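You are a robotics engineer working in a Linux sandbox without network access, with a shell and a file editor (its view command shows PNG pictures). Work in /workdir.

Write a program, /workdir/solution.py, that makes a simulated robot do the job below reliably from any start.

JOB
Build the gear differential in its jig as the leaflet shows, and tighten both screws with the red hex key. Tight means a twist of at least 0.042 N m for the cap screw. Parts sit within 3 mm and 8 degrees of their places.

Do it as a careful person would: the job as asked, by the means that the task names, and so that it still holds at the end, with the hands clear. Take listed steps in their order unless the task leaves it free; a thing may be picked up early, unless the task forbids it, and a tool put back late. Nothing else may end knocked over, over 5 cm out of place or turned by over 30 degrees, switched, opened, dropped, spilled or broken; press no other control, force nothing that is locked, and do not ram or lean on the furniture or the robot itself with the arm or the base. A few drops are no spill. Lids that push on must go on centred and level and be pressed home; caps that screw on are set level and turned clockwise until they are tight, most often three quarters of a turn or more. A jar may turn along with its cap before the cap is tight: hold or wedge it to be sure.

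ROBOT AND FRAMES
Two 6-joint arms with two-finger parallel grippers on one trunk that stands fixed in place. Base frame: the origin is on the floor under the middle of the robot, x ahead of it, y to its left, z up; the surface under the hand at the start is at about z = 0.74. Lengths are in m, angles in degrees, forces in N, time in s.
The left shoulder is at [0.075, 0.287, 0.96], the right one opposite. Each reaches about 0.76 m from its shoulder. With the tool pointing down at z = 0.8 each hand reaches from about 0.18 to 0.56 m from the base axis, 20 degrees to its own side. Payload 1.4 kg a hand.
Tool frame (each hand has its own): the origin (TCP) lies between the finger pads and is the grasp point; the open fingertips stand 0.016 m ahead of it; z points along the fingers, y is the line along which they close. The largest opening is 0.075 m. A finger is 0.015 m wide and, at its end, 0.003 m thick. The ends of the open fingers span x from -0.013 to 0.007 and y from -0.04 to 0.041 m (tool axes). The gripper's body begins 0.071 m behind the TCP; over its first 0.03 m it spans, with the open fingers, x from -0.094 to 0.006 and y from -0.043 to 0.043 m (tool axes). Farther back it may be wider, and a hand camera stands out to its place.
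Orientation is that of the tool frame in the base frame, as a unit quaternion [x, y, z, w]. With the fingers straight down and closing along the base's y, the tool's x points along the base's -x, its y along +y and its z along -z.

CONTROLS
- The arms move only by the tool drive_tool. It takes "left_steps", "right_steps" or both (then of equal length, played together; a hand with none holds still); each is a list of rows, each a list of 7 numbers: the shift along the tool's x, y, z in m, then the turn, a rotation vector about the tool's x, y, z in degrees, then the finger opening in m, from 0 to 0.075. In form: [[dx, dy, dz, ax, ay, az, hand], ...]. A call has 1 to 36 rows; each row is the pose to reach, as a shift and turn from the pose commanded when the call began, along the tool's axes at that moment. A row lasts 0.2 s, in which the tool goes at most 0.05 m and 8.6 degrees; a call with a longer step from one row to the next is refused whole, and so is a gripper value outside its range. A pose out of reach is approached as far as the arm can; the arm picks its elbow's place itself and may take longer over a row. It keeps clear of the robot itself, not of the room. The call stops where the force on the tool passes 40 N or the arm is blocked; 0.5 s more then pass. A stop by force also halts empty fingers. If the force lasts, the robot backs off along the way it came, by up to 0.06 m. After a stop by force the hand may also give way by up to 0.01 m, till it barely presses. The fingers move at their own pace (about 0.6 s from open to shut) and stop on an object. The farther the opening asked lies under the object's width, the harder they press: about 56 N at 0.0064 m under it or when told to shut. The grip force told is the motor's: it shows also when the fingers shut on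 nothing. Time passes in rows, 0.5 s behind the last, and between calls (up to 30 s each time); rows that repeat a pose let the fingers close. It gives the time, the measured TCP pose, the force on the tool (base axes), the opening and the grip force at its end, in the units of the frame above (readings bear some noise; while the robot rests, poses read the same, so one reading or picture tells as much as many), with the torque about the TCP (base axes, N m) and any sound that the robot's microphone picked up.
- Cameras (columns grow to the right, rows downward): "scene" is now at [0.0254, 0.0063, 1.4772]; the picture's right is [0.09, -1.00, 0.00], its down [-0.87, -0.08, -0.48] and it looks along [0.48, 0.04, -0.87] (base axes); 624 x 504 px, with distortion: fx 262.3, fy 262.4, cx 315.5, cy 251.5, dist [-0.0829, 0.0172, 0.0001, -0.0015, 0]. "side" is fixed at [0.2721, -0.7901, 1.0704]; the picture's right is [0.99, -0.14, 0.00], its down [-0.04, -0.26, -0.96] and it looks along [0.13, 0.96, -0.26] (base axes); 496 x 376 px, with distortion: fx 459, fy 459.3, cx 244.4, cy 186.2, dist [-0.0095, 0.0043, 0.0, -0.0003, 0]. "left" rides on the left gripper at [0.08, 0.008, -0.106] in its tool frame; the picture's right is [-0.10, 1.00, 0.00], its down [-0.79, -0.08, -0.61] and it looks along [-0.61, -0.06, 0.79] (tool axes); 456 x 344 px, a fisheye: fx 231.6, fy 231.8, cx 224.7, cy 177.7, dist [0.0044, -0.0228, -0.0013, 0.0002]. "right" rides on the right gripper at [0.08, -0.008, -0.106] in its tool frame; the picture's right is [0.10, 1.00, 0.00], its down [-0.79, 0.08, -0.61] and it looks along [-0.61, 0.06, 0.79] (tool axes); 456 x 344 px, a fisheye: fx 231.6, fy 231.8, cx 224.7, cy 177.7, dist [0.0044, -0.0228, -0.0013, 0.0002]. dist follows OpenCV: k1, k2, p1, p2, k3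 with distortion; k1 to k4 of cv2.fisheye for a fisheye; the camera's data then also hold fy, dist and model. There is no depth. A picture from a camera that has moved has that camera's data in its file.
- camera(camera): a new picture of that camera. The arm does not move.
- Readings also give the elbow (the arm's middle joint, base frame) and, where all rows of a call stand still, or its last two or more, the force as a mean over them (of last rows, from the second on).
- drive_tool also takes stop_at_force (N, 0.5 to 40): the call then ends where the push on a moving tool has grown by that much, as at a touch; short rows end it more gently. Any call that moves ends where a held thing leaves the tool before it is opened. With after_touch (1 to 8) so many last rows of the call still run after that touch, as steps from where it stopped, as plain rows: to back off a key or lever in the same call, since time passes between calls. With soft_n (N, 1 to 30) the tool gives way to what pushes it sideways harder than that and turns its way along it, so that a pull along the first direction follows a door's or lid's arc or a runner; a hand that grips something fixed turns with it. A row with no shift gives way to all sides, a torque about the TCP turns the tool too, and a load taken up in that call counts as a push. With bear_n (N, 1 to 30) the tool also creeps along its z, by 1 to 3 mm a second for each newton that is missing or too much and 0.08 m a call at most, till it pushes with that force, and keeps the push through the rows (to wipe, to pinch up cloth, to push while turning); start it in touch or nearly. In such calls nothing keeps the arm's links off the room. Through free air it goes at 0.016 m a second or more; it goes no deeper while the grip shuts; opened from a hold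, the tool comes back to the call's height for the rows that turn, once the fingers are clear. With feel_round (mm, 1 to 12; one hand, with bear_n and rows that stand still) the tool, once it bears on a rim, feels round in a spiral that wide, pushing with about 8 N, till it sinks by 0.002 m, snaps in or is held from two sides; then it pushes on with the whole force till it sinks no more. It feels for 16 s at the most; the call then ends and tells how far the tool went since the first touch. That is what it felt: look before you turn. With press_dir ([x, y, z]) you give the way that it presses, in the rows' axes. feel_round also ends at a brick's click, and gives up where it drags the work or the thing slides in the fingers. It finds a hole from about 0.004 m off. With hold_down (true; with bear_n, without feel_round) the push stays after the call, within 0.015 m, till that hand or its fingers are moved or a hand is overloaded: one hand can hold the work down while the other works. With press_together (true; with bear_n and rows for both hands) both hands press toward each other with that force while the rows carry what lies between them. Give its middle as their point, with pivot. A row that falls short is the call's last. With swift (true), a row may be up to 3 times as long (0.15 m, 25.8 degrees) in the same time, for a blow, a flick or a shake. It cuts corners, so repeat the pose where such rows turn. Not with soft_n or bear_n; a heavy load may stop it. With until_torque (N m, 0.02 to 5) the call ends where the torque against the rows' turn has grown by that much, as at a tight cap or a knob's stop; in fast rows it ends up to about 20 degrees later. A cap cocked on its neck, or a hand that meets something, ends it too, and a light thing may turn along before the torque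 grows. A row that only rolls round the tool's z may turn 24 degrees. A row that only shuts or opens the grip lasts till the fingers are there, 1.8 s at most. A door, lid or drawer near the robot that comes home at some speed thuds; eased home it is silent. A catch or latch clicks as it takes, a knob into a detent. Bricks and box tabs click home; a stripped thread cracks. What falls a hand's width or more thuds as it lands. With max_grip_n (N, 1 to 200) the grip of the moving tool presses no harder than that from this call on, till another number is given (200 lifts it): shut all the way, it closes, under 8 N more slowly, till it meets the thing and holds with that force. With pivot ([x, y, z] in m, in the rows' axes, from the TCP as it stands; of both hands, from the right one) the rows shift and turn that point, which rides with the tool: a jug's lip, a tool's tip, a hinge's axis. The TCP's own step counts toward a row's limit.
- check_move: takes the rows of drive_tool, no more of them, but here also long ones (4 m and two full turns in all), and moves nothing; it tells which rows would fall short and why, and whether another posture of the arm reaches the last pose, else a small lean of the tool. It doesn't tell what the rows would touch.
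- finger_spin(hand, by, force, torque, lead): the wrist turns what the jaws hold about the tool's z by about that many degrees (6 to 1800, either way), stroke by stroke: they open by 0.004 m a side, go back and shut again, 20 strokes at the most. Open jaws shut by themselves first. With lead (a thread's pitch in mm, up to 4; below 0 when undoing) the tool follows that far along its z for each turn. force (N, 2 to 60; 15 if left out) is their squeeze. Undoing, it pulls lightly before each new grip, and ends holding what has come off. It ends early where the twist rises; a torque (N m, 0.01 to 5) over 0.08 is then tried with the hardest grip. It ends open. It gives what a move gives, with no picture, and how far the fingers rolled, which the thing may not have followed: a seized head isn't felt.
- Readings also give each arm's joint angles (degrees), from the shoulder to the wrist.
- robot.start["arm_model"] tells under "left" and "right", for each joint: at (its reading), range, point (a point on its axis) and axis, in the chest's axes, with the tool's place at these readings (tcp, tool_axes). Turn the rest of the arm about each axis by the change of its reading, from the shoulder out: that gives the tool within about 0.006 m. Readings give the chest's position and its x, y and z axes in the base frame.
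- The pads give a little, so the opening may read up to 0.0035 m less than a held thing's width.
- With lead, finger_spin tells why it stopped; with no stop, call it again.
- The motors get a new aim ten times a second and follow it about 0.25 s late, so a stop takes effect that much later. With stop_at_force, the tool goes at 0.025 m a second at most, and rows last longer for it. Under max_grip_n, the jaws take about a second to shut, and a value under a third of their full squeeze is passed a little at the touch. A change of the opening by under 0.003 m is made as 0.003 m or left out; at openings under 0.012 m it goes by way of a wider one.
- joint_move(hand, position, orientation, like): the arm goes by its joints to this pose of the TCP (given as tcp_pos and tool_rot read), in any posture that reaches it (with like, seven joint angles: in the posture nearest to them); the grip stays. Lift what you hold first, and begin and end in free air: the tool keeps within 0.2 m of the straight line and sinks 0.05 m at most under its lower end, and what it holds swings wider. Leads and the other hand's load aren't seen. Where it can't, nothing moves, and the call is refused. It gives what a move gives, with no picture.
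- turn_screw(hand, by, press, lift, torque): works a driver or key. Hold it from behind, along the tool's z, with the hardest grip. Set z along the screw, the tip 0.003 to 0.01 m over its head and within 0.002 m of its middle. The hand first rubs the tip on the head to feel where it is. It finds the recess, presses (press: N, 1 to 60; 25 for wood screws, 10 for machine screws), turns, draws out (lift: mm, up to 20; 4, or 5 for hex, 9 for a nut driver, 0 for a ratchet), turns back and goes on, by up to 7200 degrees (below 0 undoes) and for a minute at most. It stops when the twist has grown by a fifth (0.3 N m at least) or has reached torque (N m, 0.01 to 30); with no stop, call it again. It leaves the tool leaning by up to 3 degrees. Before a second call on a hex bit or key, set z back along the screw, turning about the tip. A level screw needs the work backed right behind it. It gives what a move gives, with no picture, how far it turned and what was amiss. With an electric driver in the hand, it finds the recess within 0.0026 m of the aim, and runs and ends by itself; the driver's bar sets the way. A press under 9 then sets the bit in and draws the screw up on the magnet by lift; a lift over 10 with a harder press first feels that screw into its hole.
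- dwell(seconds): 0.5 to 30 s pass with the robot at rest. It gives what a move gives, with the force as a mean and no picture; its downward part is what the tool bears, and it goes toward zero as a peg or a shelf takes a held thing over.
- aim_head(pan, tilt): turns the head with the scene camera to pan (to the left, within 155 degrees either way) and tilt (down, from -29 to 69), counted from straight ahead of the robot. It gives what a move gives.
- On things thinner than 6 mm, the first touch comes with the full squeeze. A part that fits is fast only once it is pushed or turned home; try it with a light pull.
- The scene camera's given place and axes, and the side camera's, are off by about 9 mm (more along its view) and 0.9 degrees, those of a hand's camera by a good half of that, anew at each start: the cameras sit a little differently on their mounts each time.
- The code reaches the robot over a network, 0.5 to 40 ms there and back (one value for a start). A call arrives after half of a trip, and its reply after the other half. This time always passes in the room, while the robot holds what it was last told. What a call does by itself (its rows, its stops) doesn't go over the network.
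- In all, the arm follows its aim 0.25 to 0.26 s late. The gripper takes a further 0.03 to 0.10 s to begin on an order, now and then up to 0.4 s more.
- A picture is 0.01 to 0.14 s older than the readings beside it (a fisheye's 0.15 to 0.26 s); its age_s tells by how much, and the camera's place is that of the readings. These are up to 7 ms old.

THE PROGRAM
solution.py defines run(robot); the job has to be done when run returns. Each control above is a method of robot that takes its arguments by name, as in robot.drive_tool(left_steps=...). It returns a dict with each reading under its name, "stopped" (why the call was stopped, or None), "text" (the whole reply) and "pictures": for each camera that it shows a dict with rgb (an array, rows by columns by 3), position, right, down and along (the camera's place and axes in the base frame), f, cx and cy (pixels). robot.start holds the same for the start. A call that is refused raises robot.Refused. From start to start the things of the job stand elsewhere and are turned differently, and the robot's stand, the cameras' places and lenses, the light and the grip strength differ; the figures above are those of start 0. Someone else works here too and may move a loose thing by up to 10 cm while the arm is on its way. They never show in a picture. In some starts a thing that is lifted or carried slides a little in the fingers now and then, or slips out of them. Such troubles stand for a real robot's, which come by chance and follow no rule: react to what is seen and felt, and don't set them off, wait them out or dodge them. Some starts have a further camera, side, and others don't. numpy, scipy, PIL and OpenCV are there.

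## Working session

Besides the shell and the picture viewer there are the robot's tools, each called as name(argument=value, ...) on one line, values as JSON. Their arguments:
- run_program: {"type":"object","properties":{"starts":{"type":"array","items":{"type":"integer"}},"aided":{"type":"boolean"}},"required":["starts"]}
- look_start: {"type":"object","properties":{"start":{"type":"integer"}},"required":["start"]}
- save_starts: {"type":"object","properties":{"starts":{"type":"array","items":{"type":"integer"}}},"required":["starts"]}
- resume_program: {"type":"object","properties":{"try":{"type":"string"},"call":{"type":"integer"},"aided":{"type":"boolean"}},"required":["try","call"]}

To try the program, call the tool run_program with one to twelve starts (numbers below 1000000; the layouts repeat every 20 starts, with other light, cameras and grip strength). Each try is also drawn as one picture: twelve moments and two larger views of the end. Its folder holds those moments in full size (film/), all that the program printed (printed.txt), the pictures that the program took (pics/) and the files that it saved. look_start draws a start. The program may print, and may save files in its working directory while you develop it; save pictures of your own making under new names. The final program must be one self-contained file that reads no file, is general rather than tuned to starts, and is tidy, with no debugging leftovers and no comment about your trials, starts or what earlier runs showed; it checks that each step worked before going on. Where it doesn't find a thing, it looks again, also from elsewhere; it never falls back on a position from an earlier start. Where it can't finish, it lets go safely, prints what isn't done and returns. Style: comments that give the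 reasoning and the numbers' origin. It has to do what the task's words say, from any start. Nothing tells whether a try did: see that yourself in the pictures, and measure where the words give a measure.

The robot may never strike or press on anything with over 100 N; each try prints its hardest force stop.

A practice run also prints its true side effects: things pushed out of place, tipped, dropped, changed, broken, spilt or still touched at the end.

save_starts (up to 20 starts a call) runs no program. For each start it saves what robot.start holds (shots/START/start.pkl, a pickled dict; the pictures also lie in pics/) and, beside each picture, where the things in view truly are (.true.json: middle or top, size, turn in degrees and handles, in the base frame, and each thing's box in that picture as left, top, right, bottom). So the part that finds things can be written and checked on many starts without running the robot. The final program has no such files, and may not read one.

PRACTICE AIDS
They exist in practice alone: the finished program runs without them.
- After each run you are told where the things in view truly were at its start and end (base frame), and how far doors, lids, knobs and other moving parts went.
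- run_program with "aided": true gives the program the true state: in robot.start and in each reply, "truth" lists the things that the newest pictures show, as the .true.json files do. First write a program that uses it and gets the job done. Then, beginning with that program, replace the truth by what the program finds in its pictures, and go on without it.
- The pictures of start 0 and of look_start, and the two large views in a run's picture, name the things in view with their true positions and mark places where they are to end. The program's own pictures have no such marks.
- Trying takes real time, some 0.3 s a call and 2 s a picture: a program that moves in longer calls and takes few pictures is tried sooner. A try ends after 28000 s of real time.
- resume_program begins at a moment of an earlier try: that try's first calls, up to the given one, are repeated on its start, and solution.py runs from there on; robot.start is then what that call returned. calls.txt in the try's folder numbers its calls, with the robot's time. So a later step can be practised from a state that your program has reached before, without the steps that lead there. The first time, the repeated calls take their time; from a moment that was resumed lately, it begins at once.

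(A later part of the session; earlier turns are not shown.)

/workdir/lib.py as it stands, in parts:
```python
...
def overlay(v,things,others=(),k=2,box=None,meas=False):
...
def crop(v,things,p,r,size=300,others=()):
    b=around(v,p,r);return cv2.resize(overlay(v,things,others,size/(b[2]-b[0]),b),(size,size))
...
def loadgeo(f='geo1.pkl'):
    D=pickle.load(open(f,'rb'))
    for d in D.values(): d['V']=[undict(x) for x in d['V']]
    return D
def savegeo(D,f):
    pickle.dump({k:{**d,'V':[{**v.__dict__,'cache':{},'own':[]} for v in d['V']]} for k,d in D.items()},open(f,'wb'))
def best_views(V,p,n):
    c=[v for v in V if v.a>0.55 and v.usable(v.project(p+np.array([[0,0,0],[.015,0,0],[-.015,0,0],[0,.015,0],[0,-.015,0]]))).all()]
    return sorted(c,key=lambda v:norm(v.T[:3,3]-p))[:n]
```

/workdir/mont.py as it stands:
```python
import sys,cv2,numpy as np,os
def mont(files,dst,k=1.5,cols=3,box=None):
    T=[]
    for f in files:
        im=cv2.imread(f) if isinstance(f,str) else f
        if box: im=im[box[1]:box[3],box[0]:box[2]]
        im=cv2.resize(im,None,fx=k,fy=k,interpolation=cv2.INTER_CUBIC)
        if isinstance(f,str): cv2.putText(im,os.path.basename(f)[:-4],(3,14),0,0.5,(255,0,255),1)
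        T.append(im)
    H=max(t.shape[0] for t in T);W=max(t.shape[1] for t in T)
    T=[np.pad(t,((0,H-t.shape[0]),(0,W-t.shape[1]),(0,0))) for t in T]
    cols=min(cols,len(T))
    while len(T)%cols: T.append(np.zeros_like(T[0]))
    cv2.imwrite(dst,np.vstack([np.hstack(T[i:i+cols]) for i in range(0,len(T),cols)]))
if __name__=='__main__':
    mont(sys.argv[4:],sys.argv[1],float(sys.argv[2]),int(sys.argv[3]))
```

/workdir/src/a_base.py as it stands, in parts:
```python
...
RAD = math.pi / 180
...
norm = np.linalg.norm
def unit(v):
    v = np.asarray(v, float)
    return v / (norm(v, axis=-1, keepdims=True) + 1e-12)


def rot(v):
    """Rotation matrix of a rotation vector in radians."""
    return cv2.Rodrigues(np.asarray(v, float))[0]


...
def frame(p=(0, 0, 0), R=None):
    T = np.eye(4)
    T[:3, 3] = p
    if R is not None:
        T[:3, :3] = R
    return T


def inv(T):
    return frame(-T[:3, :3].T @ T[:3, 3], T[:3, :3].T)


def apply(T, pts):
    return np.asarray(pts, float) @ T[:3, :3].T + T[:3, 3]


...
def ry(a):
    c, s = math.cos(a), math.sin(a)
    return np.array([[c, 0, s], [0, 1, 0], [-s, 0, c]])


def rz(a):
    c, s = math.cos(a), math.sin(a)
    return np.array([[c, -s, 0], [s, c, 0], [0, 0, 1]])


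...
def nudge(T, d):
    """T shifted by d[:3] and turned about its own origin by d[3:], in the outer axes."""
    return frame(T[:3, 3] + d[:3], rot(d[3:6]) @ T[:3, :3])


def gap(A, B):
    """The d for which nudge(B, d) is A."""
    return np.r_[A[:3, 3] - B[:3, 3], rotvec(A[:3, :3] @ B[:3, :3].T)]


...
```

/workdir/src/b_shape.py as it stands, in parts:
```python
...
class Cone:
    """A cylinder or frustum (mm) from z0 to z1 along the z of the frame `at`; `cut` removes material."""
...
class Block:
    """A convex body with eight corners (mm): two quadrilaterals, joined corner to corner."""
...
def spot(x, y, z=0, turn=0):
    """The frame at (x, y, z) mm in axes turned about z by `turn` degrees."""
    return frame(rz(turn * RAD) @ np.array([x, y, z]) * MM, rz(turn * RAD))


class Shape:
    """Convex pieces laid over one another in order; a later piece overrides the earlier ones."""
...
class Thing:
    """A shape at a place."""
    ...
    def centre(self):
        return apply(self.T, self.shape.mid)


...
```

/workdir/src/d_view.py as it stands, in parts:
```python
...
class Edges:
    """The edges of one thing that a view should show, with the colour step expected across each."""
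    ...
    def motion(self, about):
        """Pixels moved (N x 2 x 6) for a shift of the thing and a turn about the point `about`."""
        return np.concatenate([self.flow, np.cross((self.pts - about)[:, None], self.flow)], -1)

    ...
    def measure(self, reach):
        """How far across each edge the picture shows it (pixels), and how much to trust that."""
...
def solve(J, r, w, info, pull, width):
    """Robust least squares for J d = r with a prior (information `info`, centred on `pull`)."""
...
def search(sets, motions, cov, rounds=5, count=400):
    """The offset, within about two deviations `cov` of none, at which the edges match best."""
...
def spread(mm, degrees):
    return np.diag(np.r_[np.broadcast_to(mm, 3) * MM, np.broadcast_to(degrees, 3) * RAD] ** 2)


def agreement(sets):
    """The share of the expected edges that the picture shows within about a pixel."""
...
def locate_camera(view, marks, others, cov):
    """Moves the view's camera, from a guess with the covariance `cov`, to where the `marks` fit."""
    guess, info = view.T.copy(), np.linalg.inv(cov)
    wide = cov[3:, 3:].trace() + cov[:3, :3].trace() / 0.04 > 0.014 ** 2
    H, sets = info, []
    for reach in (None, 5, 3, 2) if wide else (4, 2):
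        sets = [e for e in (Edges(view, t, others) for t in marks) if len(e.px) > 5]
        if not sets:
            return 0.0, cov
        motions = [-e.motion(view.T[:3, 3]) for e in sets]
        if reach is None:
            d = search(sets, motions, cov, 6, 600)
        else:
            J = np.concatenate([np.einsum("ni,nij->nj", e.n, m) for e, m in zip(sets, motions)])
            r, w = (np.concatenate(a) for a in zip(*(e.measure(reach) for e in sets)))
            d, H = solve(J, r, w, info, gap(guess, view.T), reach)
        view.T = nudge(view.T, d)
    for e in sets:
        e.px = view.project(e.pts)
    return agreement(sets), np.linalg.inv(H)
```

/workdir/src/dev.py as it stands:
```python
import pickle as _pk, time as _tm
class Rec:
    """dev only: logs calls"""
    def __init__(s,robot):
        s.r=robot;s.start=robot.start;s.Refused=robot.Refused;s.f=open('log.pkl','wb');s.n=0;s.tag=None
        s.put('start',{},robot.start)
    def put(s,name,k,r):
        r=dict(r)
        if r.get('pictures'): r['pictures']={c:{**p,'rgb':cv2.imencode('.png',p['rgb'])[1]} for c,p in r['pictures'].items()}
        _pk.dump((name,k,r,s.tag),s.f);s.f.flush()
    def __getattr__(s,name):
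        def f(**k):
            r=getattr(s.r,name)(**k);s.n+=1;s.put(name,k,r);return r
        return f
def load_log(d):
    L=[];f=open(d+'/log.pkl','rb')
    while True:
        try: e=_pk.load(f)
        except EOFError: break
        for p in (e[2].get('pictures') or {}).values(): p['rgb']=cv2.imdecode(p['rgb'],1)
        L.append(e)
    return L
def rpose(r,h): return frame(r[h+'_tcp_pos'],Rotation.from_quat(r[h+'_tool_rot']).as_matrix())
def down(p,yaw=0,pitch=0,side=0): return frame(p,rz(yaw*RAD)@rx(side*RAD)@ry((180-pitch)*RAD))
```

View /workdir/view/a.png

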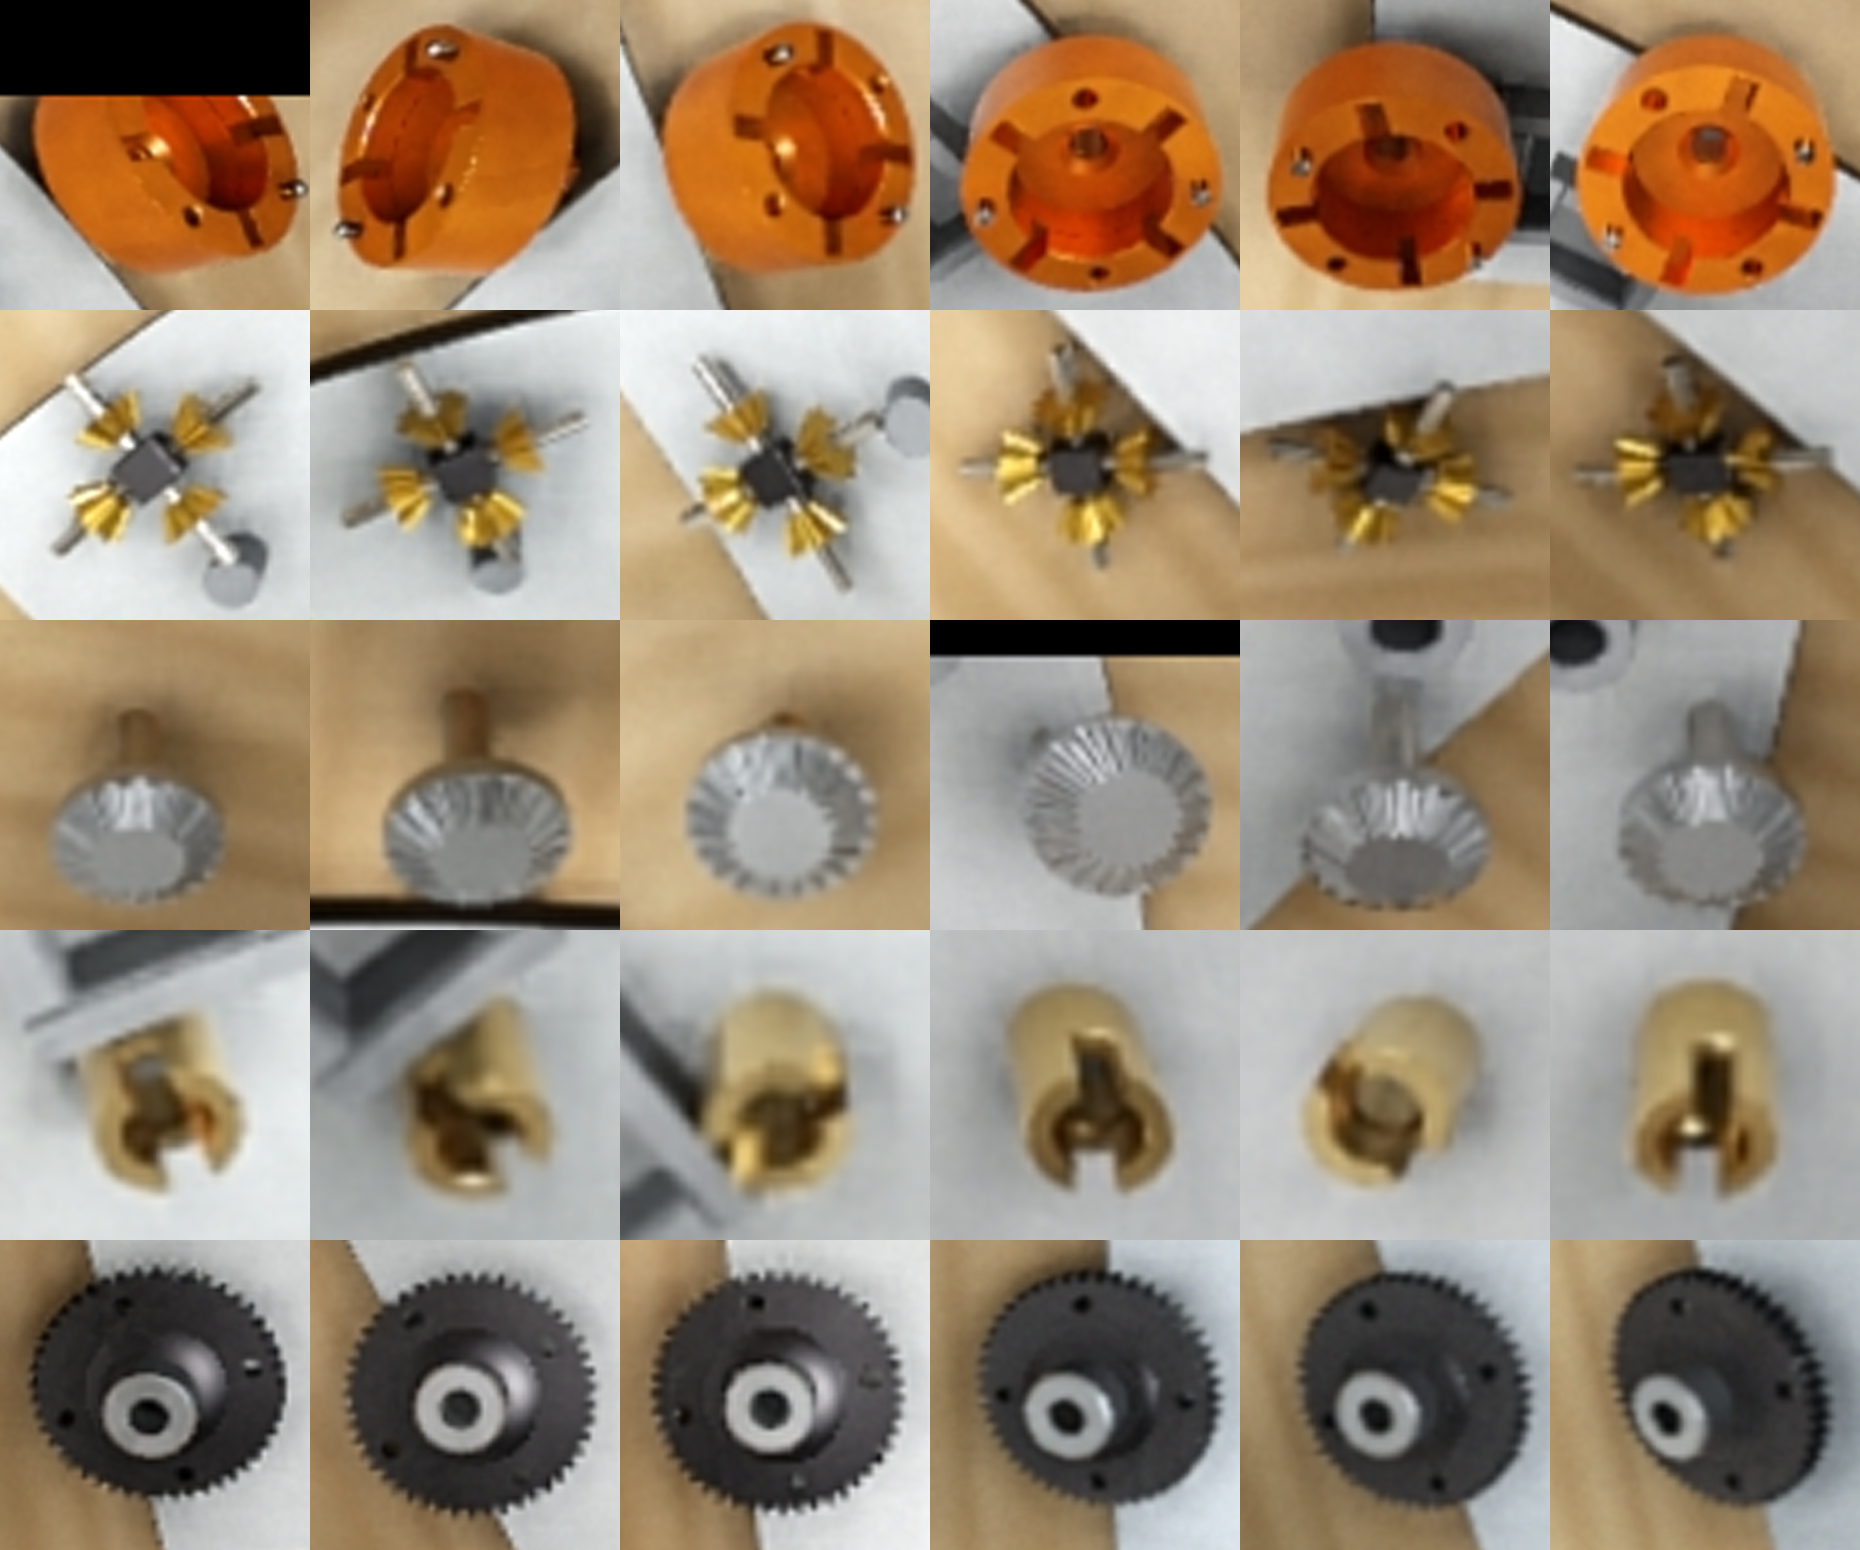

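```bash
cd /workdir; python3 - <<'E'
from lib import *
D=loadgeo();ims=[]
for n,r,k in(('gasket',.034,0),('hub bearing',.022,0),('sun gear',.025,1),('cap screw',.013,0),('red hex key',.055,0)):
    for d in D.values():
        p=np.array([t['centre'] for t in d['st']['truth'] if t['name']==n][k])
        for v in best_views(d['V'],p,8)[:6:2]: ims.append(crop(v,[],p,r,280))
mont(ims,'view/a.png',1,6)
E
```

```text
(no output)
```

View /workdir/view/a.png

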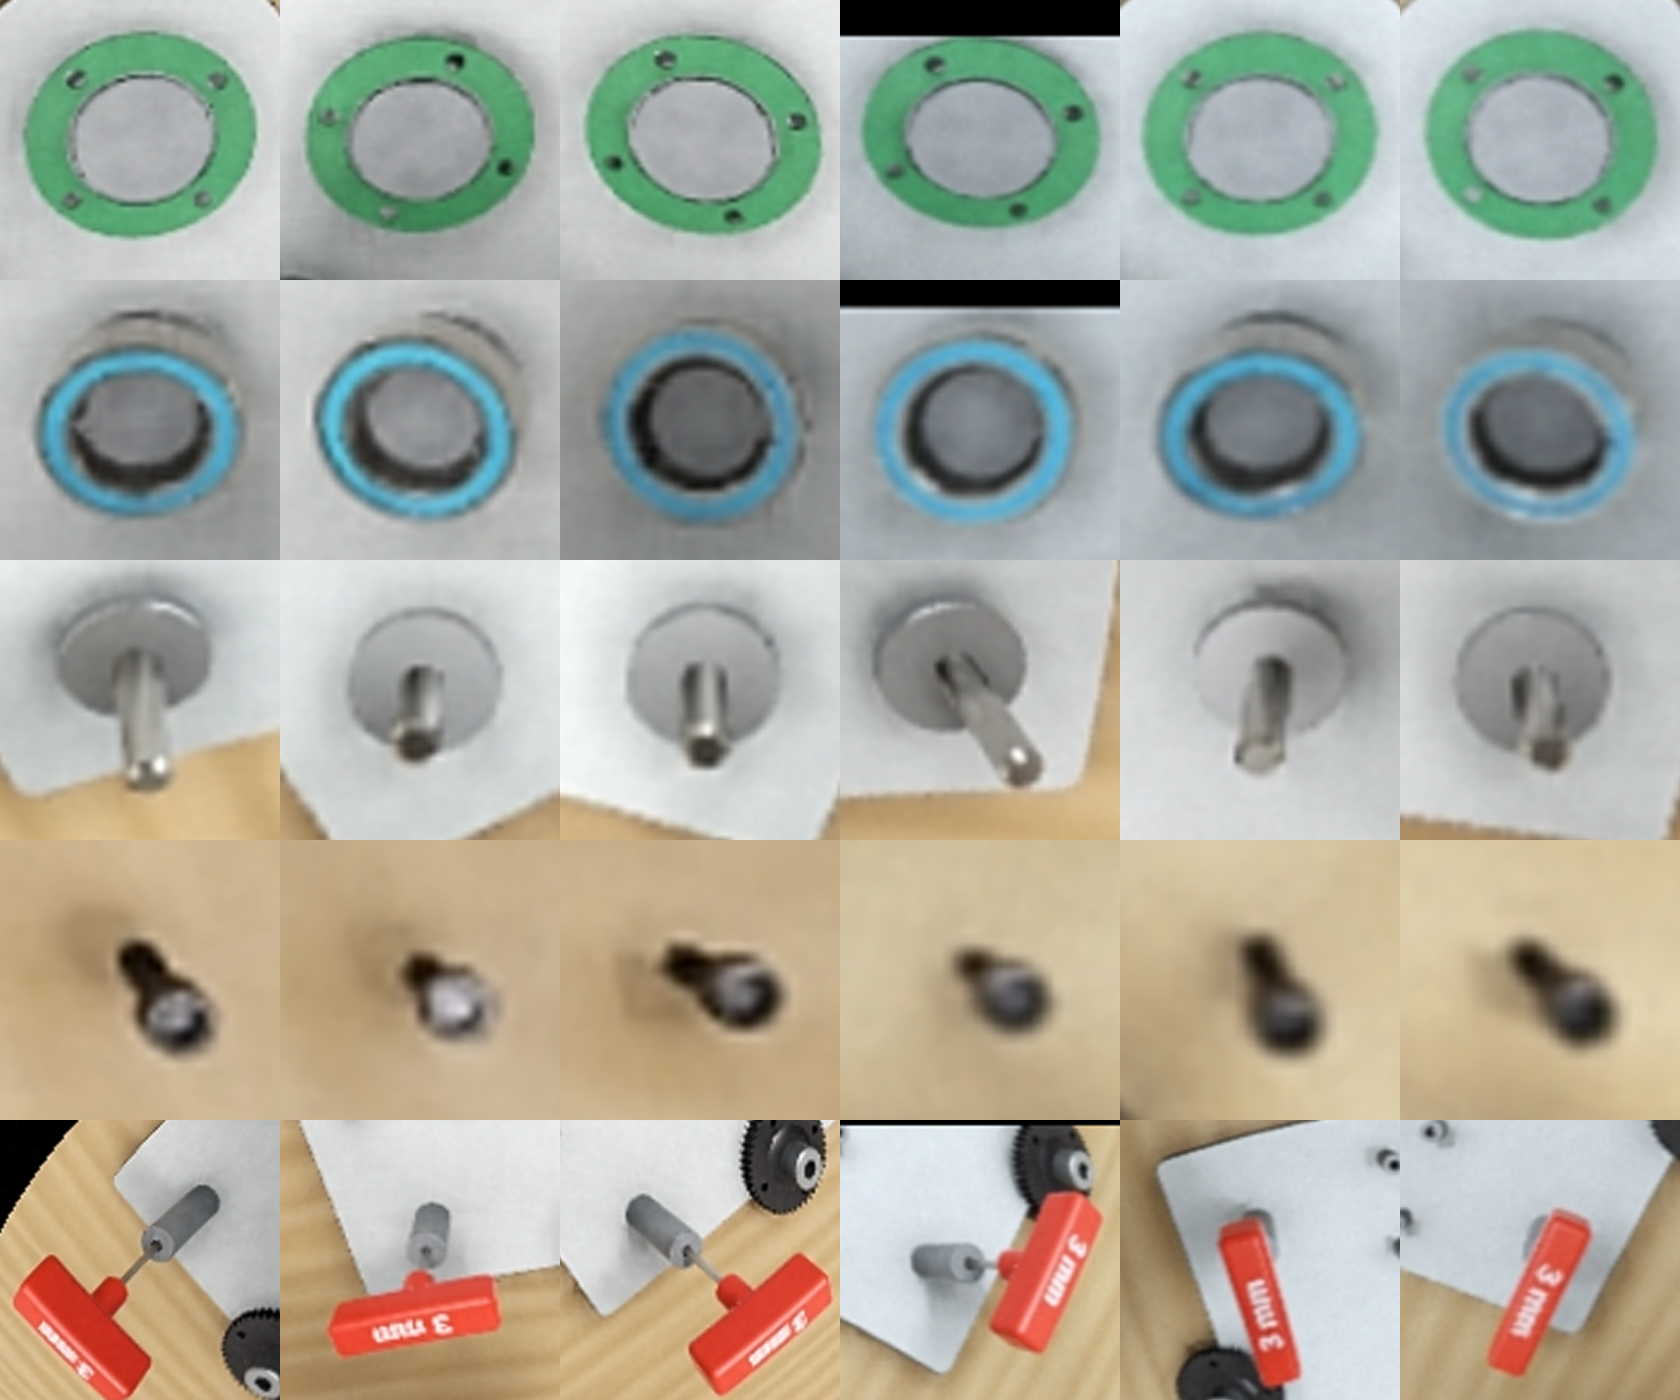

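```bash
cd /workdir; python3 - <<'E'
from lib import *
D=loadgeo();ims=[]
V=D['006_start10']['V']
for i in (0,3,4,33):
    v=V[i];print(v.hand,v.r[v.hand+'_opening'])
    im=overlay(v,[],k=3,box=(70,130,390,330));im=(255*(im/255.)**0.6).astype(np.uint8)
    ims.append(im)
mont(ims,'view/a.png',0.9,2)
ims=[]
for s,b in((0,(120,0,370,180)),(2,(150,0,400,180)),(5,(100,0,350,180)),(18,(50,0,300,180))):
    im=cv2.imread(f'shots/{s}/pics/000_side.png')[b[1]:b[3],b[0]:b[2]];ims.append((255*(im/255.)**0.6).astype(np.uint8))
mont(ims,'view/b.png',2.5,2)
E
```

```text
left 0.0499
left 0.0
left 0.0743
right 0.0299
```

View /workdir/view/a.png

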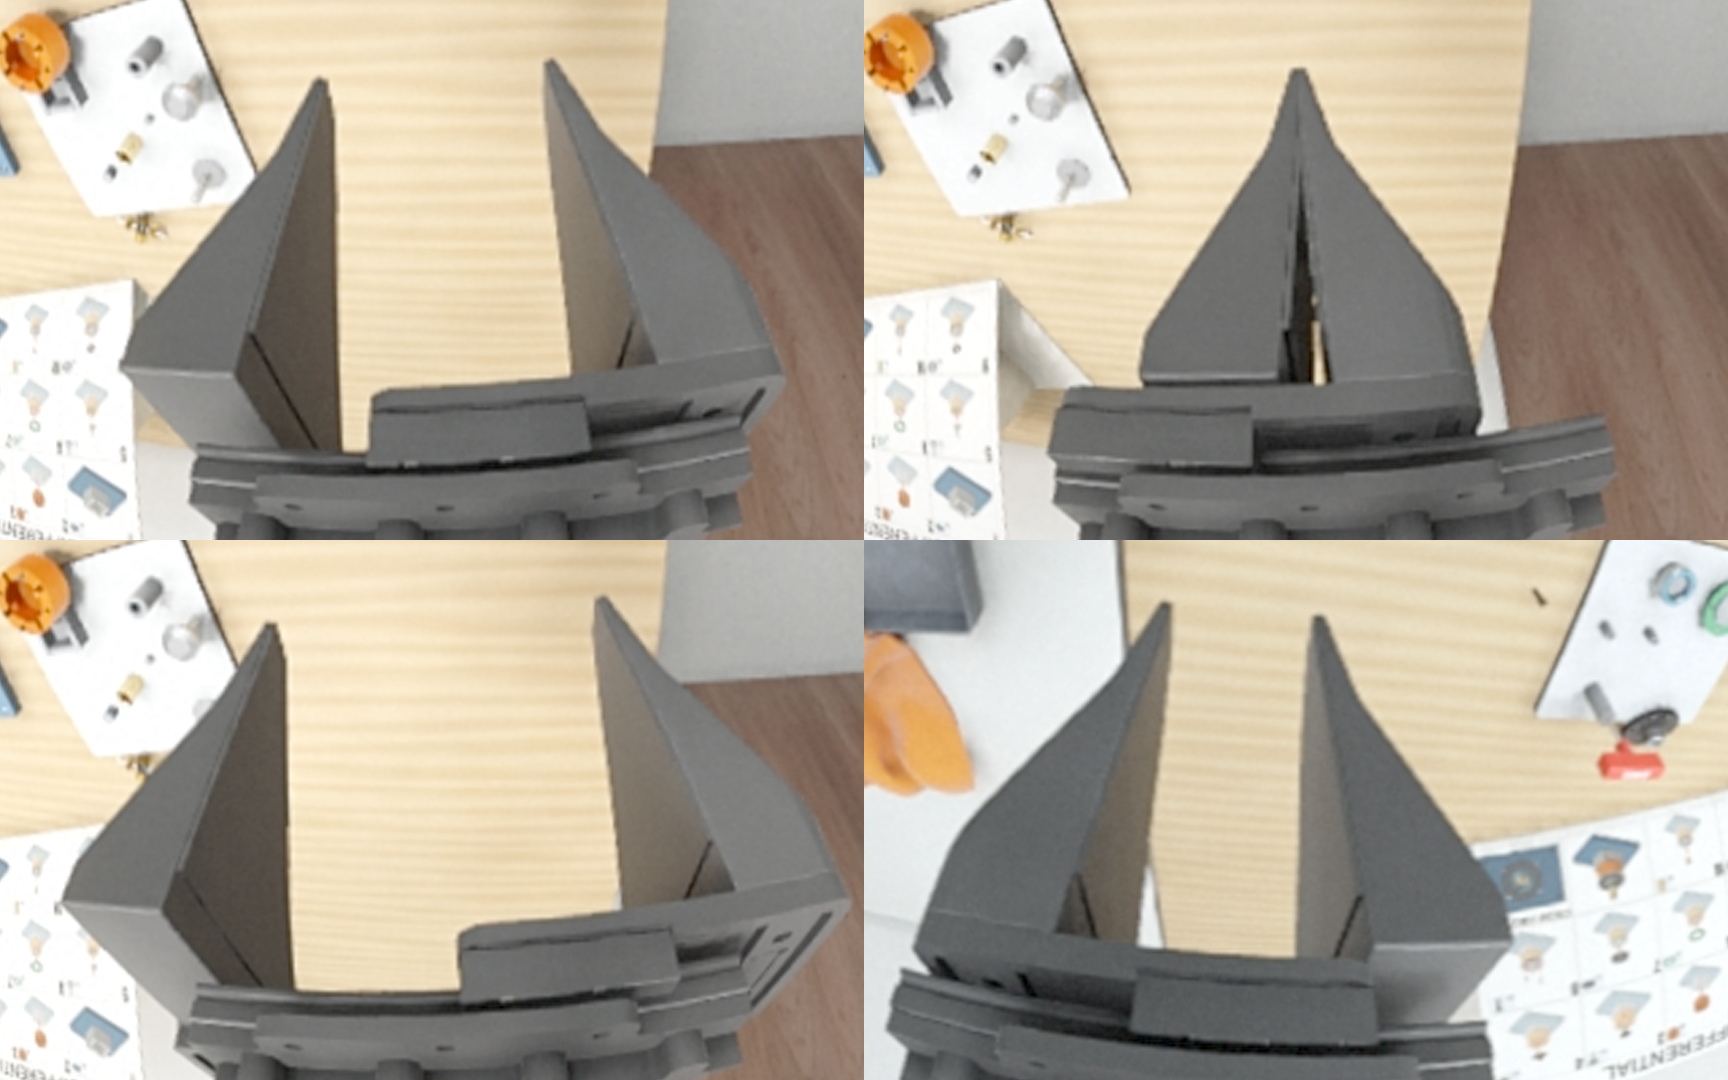

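View /workdir/view/b.png

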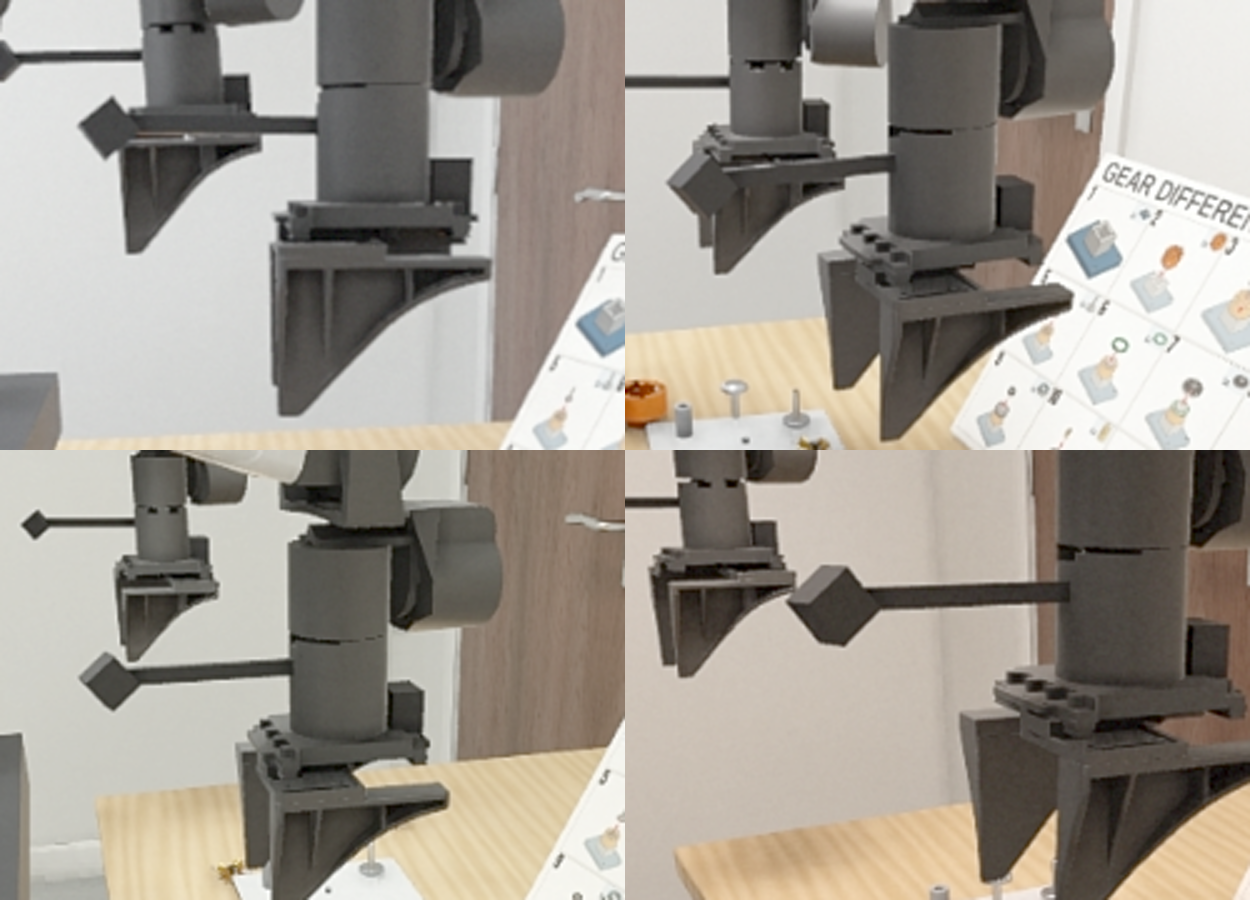

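```bash
cd /workdir; cat > src/c_models.py <<'E'


def jig_shape(g):
    return Shape([box("blue", 0, g['h0'], g['wx'], g['wy']), box("grey", g['h0'], g['h1'], g['tx'], g['ty']),
                  box("shade", g['h0'], g['h1'], g['px'], g['py'], cut=True)], 2.5)


def plate(g):
    return [box("black", 0, g['t']-0.05, g['w'], g['w']), box("white", g['t']-0.05, g['t'], g['w'], g['w'])]


def tube(g,k,hole=True):
    at=spot(g[k+'x'],g[k+'y'])
    return [Cone("grey", 8, g[k+'h'], g[k+'r'], at=at)]+([Cone("black", 9, g[k+'h'], g[k+'i'], at=at, cut=True)] if hole else [])


def gear_board_shape(g):
    at=spot(g['cx'],g['cy'])
    return Shape(plate(g)+[box("grey",8,g['ch'],g['cwx'],g['cwy'],at=at),box("shade",8,g['ch'],g['cpx'],g['cpy'],at=at,cut=True)]+tube(g,'s')+tube(g,'p',0)+tube(g,'u',0), 3)


def flange_board_shape(g):
    return Shape(plate(g)+tube(g,'k')+tube(g,'a')+tube(g,'b')+[
        Cone("dark",8,16.5,g['gr'],at=spot(-45,45)),Cone("grey",16.5,g['gh'],g['gi'],at=spot(-45,45)),
        Cone("dark",8,16,g['br0'],at=spot(-58,-25)),Cone("shade",16,g['bh0'],g['bi0'],at=spot(-58,-25))], 3)

def case_shape(g):
    t=g['top']
    return Shape([box("orange",0,g['b'],g['bx'],g['by']),Cone("orange",g['b'],t,g['r']),Cone("rust",g['fl'],t,g['ri'],cut=True),
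        Cone("hole",0,g['fl'],g['rh'],cut=True),box("rust",g['sl'],t,2*g['sr'],g['sw'],cut=True),box("rust",g['sl'],t,g['sw'],2*g['sr'],cut=True)]
        +[Cone("hole",t-10,t,g['hr'],at=spot(g['pc'],0,0,a),cut=True) for a in(45,225)]
        +[Cone("steel",t,g['dz'],g['dr'],at=spot(g['pc'],0,0,a)) for a in(135,315)],1.5)

def sun_shape(g):
    return Shape([Cone("steel",0,1,g['rs']-1,g['rs']),Cone("steel",1,g['z0'],g['rs']),Cone("grey",g['z0'],g['z1'],g['r']),Cone("grey",g['z1'],g['z2'],g['r'],g['rt'])],1.2)

def cross_shape(g):
    P=[box("dark",-g['ch'],g['ch'],g['c'],g['c'])]
    for a in(0,90,180,270):
        at=frame(R=rz(a*RAD)@ry(90*RAD))
        P+=[Cone("steel",g['c']/2,g['L'],g['rp'],at=at),Cone("gold",g['g0'],g['g1'],g['r0'],g['r1'],at=at)]
    return Shape(P,1.2)

def gasket_shape(g):
    return Shape([Cone("green",0,1.5,g['r']),Cone("green",0,1.5,g['ri'],cut=True)]+[Cone("hole",0,1.5,g['hr%d'%(a%180)],at=spot(g['pc'],0,0,a),cut=True) for a in(45,135,225,315)],1.5)

def ring_shape(g):
    return Shape([Cone("dark",0,g['t'],g['r']),Cone("dark",g['t'],g['z1'],g['r1'],g['r2']),Cone("grey",g['z1'],g['z2'],g['rh']),Cone("black",0,g['z2'],g['ri'],cut=True)]+[Cone("black",0,g['t'],g['hr%d'%(a%180)],at=spot(g['pc'],0,0,a),cut=True) for a in(45,135,225,315)],1.5)

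def bearing_shape(g):
    return Shape([Cone("steel",0,g['h'],g['r']),Cone("cyan",g['h']-.1,g['h']+.02,g['rc']),Cone("steel",g['h']-.1,g['h']+.04,g['rd']),Cone("shade",0,g['h']+.04,g['ri'],cut=True)],1.2)

def cup_shape(g):
    return Shape([Cone("brass",0,g['h'],g['r']),Cone("hole",g['z'],g['h'],g['ri'],cut=True),box("hole",g['zs'],g['h'],g['w'],17,cut=True)],1)

def screw_shape(g):
    return Shape([Cone("black",0,g['z'],g['rs']),Cone("dark",g['z'],g['h'],g['r'])],0.8)

def key_shape(g):
    return Shape([Cone("steel",0,g['z0'],g['rs']),Cone("red",g['z0'],g['z1'],g['rn']),box("red",g['z1'],g['z2'],g['wx'],g['wy'])],1.5)

def finger_shape(g,s=1):
    L=[[(g[f'f{i}'],s*g[f'i{i}'],g[f'z{i}']),(g[f'f{i}'],s*g[f'o{i}'],g[f'z{i}']),(g[f'b{i}'],s*g[f'o{i}'],g[f'z{i}']),(g[f'b{i}'],s*g[f'i{i}'],g[f'z{i}'])] for i in range(4)]
    return Shape([Block("finger",L[i]+L[i+1]) for i in range(3)],1.2)

GEO={'jig':(jig_shape,dict(h0=15,h1=43,wx=84,wy=120,tx=43,ty=50,px=20,py=27)),
'gear board':(gear_board_shape,dict(t=8,w=180,cx=-45,cy=-40,ch=21,cwx=29,cwy=36,cpx=20,cpy=27,sx=-55,sy=55,sh=39,sr=8,si=4,px=45,py=-38,ph=18,pr=5,ux=0,uy=23,uh=13,ur=3)),
'flange board':(flange_board_shape,dict(t=8,w=180,kx=55,ky=-48,kh=44,kr=7,ki=2,ax=-8,ay=-25,ah=20,ar=4.5,ai=2.2,bx=-8,by=-65,bh=20,br=4.5,bi=2.2,gr=22,gh=18,gi=16,br0=13,bh0=18,bi0=9)),
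'case':(case_shape,dict(b=12,bx=19,by=26,top=38,r=27,fl=18,ri=17,rh=4,sl=31,sr=25.5,sw=4.5,hr=2.2,pc=22.5,dz=44,dr=2)),
'sun':(sun_shape,dict(rs=3.5,z0=30,z1=33,z2=38,r=14,rt=8)),
'cross':(cross_shape,dict(ch=5,c=10,L=24.5,rp=1.8,g0=8,g1=14.5,r0=4,r1=7.3)),
'gasket':(gasket_shape,dict(r=27,ri=17,pc=22.5,hr45=2.4,hr135=2.4)),
'ring':(ring_shape,dict(t=6,r=28.5,z1=12,r1=17,r2=12,z2=21,rh=10,ri=4,pc=22.5,hr45=2.3,hr135=2.3)),
'bearing':(bearing_shape,dict(h=8,r=16,rc=15,rd=11.5,ri=10.3)),
'cup':(cup_shape,dict(h=22,r=8,z=12,ri=5,zs=13,w=4)),
'screw':(screw_shape,dict(z=14,h=18,rs=2,r=3.5)),
'key':(key_shape,dict(z0=66,z1=78,z2=94,rs=1.6,rn=5,wx=14,wy=56)),
'finger':(finger_shape,dict(z0=16,z1=-3,z2=-40,z3=-54,f0=4,f1=5,f2=6,f3=6.5,b0=-3,b1=-17,b2=-48,b3=-75,i0=0,i1=0.5,i2=2,i3=3,o0=2,o1=7,o2=25,o3=26)),
}
E
cat >> src/d_view.py <<'E'


def fit_thing(thing, views, others, cov, reaches=(None, 3, 2, 2), extra=None):
    """Moves `thing`, from a guess whose centre and turn have the covariance `cov`, to where the views show it.

    Returns the share of its edges that the views show there and the covariance that is left.
    """
    pivot = frame(thing.shape.mid)
    guess, info = thing.T @ pivot, np.linalg.inv(cov)
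    H, sets = info, []
    for reach in reaches:
        sets = [e for e in (Edges(v, thing, others) for v in views) if len(e.px) > 3]
        if not sets:
            return 0.0, cov
        now = thing.T @ pivot
        motions = [e.motion(now[:3, 3]) for e in sets]
        if reach is None:
            d = search(sets, motions, cov, 4, 200)
        else:
            J = np.concatenate([np.einsum("ni,nij->nj", e.n, m) for e, m in zip(sets, motions)])
            r, w = (np.concatenate(a) for a in zip(*(e.measure(reach) for e in sets)))
            d, H = solve(J, r, w, info, gap(guess, now), reach)
        thing.T = nudge(now, d) @ inv(pivot)
    for e, m in zip(sets, motions):
        e.px = e.px + m @ d
    return agreement(sets), np.linalg.inv(H)
E
cat > geofit.py <<'E'
from lib import *
import json
if os.path.exists('geo.json'):
    for k,v in json.load(open('geo.json')).items():
        if k in GEO: GEO[k][1].update({a:b for a,b in v.items() if a in GEO[k][1]})
def savepar(): json.dump({k:{a:round(float(b),3) for a,b in v[1].items()} for k,v in GEO.items()},open('geo.json','w'))
def build(k,g=None):
    if k=='finger-': return finger_shape(g or GEO['finger'][1],-1)
    return GEO[k][0](g or GEO[k][1])
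def morph(a,b,p):
    if isinstance(a,Cone):
        l=apply(inv(a.T),p);f=((l[:,2]-a.z[0])/(a.z[1]-a.z[0]))[:,None]
        return apply(b.T,unit(l*[1,1,0])*(b.r[0]+f*(b.r[1]-b.r[0]))+Z*(b.z[0]+f*(b.z[1]-b.z[0])))
    E=np.array(Block.EDGES);A=a.v[E[:,0]];B=a.v[E[:,1]]-A
    f=(((p[:,None]-A)*B).sum(2)/(B*B).sum(1)).clip(0,1);i=norm(A+f[...,None]*B-p[:,None],axis=2).argmin(1)
    f=f[np.arange(len(p)),i][:,None];return b.v[E[i,0]]*(1-f)+b.v[E[i,1]]*f
def bundle(obs,free,priors,reach=2,sig=2.0,bias=True):
    """obs: (view,thing,geo key,others,camkey,posekey); free: {geo key:[params]}; priors {key:(cov,getter,setter,guess)}"""
    idx={};n=0
    for k in priors: idx[k]=n;n+=6
    for k,ps in free.items():
        for p in ps: idx[(k,p)]=n;n+=1
    nb=n;n+=1
    S={};rows=[]
    for v,t,k,others,ck,pk in obs:
        gk=k.rstrip('-')
        if k not in S: S[k]=(build(k),{p:build(k,{**GEO[gk][1],p:GEO[gk][1][p]+0.01}) for p in free.get(gk,[])})
        t.shape=S[k][0]
    for v,t,k,others,ck,pk in obs:
        gk=k.rstrip('-')
        e=Edges(v,t,others)
        if len(e.px)<4: continue
        r,w=e.measure(reach);cols=[];J=[]
        nm=lambda c:np.einsum('ni,nij->nj',e.n,e.motion(c))
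        if ck: cols+=range(idx[ck],idx[ck]+6);J.append(-nm(v.T[:3,3]))
        if pk: cols+=range(idx[pk],idx[pk]+6);J.append(nm(t.T[:3,3]))
        g=nm(np.zeros(3))[:,:3]@t.T[:3,:3];l=apply(inv(t.T),e.pts)
        for p,s2 in S[k][1].items():
            d=np.zeros_like(l)
            for o in np.unique(e.owner):
                m=e.owner==o;a=t.shape.pieces[o];d[m]=(morph(a,s2.pieces[o],l[m])-morph(a,a,l[m]))/0.01
            cols.append(idx[(gk,p)]);J.append((g*d).sum(1)[:,None])
        cols.append(nb);J.append((e.step.sum(1)*e.size/200)[:,None]*bias)
        rows.append((np.array(cols),np.hstack(J),r,w))
    info=np.eye(n)/sig**2;pull=np.zeros(n)
    for k,(cov,get,put,guess) in priors.items():
        i=idx[k];info[i:i+6,i:i+6]=np.linalg.inv(cov);pull[i:i+6]=gap(guess,get())
    d=np.zeros(n)
    for sc in(reach,reach*.6,.7,.5,.5):
        H=info.copy();b=info@pull
        for c,J,r,w in rows:
            k=w/(1+((r-J@d[c])/sc)**2)**2/.36;H[np.ix_(c,c)]+=J.T@(J*k[:,None]);b[c]+=J.T@(k*r)
        d=np.linalg.solve(H,b)
    for k,(cov,get,put,guess) in priors.items(): put(nudge(get(),d[idx[k]:idx[k]+6]))
    for k,ps in free.items():
        for p in ps: GEO[k][1][p]+=d[idx[(k,p)]]
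    sd=np.sqrt(np.diag(np.linalg.inv(H)))
    res=np.concatenate([np.abs(r-J@d[c])[w>.3] for c,J,r,w in rows])
    return {k:' '.join('%s=%.2f(%.2f)'%(p,GEO[k][1][p],sd[idx[(k,p)]]) for p in ps) for k,ps in free.items()},np.median(res),d[nb]
def var(o,cov,guess=None):
    return (cov,lambda:o.T,lambda T:setattr(o,'T',T),o.T.copy() if guess is None else guess)
E
cat > t3.py <<'E'
from geofit import *
D=loadgeo();obs=[];pri={}
NAMES={'differential case':('case',22),'sun gear':('sun',19),'planet cross':('cross',0),'gasket':('gasket',.75),'ring gear':('ring',10.5),'hub bearing':('bearing',4),'drive cup':('cup',11),'cap screw':('screw',9),'red hex key':('key',47)}
for run,d in D.items():
    W=[Thing(n,build(n),T) for n,T in d['W'].items()];d['things']=[]
    V=[v for v in d['V'] if v.tag[1]!='fingers']
    for i,t in enumerate(d['st']['truth']):
        if t['name'] not in NAMES: continue
        k,h=NAMES[t['name']];p=np.array(t['centre']);vs=best_views(V,p,8);best=None
        for az in (range(0,360,30) if 3<t['tilt']<170 else [0]):
          for yw in ((0,90) if k in('case','cup') else (0,)):
            a=np.array([math.cos(az*RAD),math.sin(az*RAD),0]);R=rot(a*t['tilt']*RAD)@rz((t['yaw']+90+yw)*RAD)
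            th=Thing(k+str(i),build(k),frame(p-R@Z*h*MM,R))
            s,_=fit_thing(th,vs[:4],W,spread(1,8),(None,3,2))
            if best is None or s>best[0]: best=(s,th,yw)
        s,th,yw=best;th.k=k;th.vs=best_views(V,p,14);print(run,k,round(s,2),yw,(th.centre()-p)*1000);d['things'].append(th)
    for t in W:
        pri[run,t.name]=var(t,spread([.001,.001,.001] if t.name=='jig' else [2,2,.001],[.001,.001,.001 if t.name=='jig' else 1]))
    for t in d['things']: pri[run,t.name]=var(t,spread([2,2,.3],[.5,.5,10] if t.k not in('case','cross','ring') else 10))
    for j,v in enumerate(V):
        pri[run,j]=var(v,spread(10,3))
        for t in W: obs.append((v,t,t.name,W+d['things'],(run,j),(run,t.name)))
        for t in d['things']:
            if any(v is u for u in t.vs): obs.append((v,t,t.k,W+d['things'],(run,j),(run,t.name)))
    d['Wt']=W
fixed={'jig':('wx','wy'),'gear board':('w',),'flange board':('w',),'case':('dz','bx','by'),'sun':('z2',),'ring':('z2',),'bearing':('h',),'cup':('h',),'screw':('h',),'key':('z2',)}
free={k:[p for p in GEO[k][1] if p not in fixed.get(k,())] for k in GEO if k!='finger'}
for reach in(5,4,3,2,2):
    out,res,b=bundle(obs,free,pri,reach);print(res,b)
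for k,s in out.items(): print(k,s)
savepar()
ims=[]
for run,d in D.items():
    for t in d['things'][:]:
        for v in t.vs[1:4:2]:
            if run=='006_start10' or t.k in('case','cross'): ims.append(crop(v,[t],t.centre(),t.shape.radius*1.15,300,d['Wt']+d['things']))
    d['W']={t.name:t.T for t in d['Wt']};d['parts']={t.name:(t.k,t.T) for t in d['things']}
    if run=='006_start10':
        for t,vi in zip(d['Wt'],(6,14,46)): ims.append(crop(d['V'][vi],[t],t.centre(),.08,300,d['Wt']+d['things']))
    del d['Wt'],d['things']
savegeo(D,'geo2.pkl')
mont(ims,'view/a.png',1,6)
E
time python3 t3.py
```

```text
006_start7 case 0.49 90 [-0.798 -0.073  0.104]
006_start7 sun 0.62 0 [0.059 1.096 1.146]
006_start7 cross 0.56 0 [ 1.171 -0.618 -1.183]
006_start7 sun 0.56 0 [ 0.434  0.173 -0.877]
006_start7 gasket 0.75 0 [-0.555  0.492 -0.001]
006_start7 ring 0.71 0 [0.379 0.044 0.88 ]
006_start7 bearing 0.62 0 [-0.397 -0.02   0.256]
006_start7 cup 0.63 90 [-0.205 -0.35  -0.355]
006_start7 screw 0.81 0 [-1.096  0.719  0.444]
006_start7 screw 0.84 0 [-0.019 -0.546  0.339]
006_start7 key 0.65 0 [ 2.556  0.013 -2.021]
006_start10 case 0.42 90 [-0.569 -0.192  0.631]
006_start10 sun 0.58 0 [0.315 0.005 1.228]
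006_start10 cross 0.47 0 [ 0.249 -1.38  -1.421]
006_start10 sun 0.74 0 [ 0.359 -0.351 -0.46 ]
006_start10 gasket 0.69 0 [-0.708  0.143 -0.718]
006_start10 ring 0.59 0 [0.466 1.036 0.042]
006_start10 bearing 0.59 0 [ 0.116 -0.112 -0.049]
006_start10 cup 0.67 90 [ 0.14  -0.535 -0.58 ]
006_start10 screw 0.84 0 [-0.57   0.27  -1.659]
006_start10 screw 0.8 0 [-0.527 -0.503  0.337]
006_start10 key 0.55 0 [ 2.133 -0.283 -0.269]
0.17581408326281578 -0.10461494762121896
0.17030294564468537 -0.10326830873366694
0.16738905516622843 -0.0987982109111391
0.16187201833280412 -0.09888837471107777
0.16097100768242495 -0.09905338890421916
jig h0=15.25(0.04) h1=42.94(0.04) tx=43.22(0.04) ty=51.01(0.04) px=20.38(0.07) py=28.51(0.07)
gear board t=7.97(0.04) cx=-42.48(0.03) cy=-42.25(0.03) ch=23.11(0.06) cwx=31.49(0.06) cwy=39.57(0.06) cpx=20.65(0.09) cpy=28.93(0.12) sx=-55.57(0.04) sy=55.36(0.05) sh=38.92(0.09) sr=8.46(0.03) si=4.56(0.05) px=42.22(0.05) py=-38.27(0.04) ph=19.60(0.09) pr=5.51(0.03) ux=-0.01(0.06) uy=25.20(0.06) uh=13.23(0.14) ur=3.65(0.04)
flange board t=7.90(0.04) kx=55.22(0.05) ky=-48.37(0.04) kh=43.71(0.10) kr=8.00(0.03) ki=2.27(0.12) ax=-8.17(0.05) ay=-22.20(0.04) ah=22.65(0.11) ar=4.82(0.03) ai=2.44(0.05) bx=-8.19(0.06) by=-66.52(0.06) bh=22.66(0.14) br=4.80(0.04) bi=2.41(0.07) gr=22.11(0.10) gh=19.21(0.10) gi=15.67(0.04) br0=13.64(0.09) bh0=19.08(0.16) bi0=8.62(0.07)
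case b=14.94(0.19) top=37.84(0.16) r=27.13(0.03) fl=18.84(0.20) ri=17.59(0.03) rh=3.48(0.14) sl=29.15(0.73) sr=24.43(0.09) sw=4.00(0.10) hr=2.94(0.07) pc=22.74(0.10) dr=1.92(0.14)
sun rs=3.99(0.02) z0=29.73(0.08) z1=34.09(0.07) r=14.07(0.02) rt=7.28(0.64)
cross ch=3.82(0.09) c=10.02(0.06) L=24.61(0.06) rp=1.97(0.03) g0=8.29(0.08) g1=13.97(0.04) r0=3.34(0.10) r1=6.94(0.04)
gasket r=27.33(0.02) ri=17.32(0.07) pc=21.34(0.31) hr45=8.13(0.19) hr135=9.27(0.29)
ring t=7.17(0.07) r=29.11(0.03) z1=19.54(0.09) r1=16.98(0.16) r2=9.77(0.06) rh=9.71(0.04) ri=4.48(0.04) pc=23.99(0.17) hr45=7.39(0.13) hr135=9.37(0.19)
bearing r=15.85(0.04) rc=14.99(0.05) rd=11.79(0.17) ri=10.66(0.04)
cup r=8.02(0.02) z=12.00(2.00) ri=5.04(0.03) zs=16.05(1.54) w=4.97(0.11)
screw z=14.08(0.15) rs=2.04(0.02) r=3.16(0.02)
key z0=64.85(0.10) z1=78.37(0.05) rs=1.80(0.04) rn=5.84(0.04) wx=13.05(0.06) wy=54.40(0.07)
real	0m55.636s
user	0m56.582s
sys	0m1.167s
```

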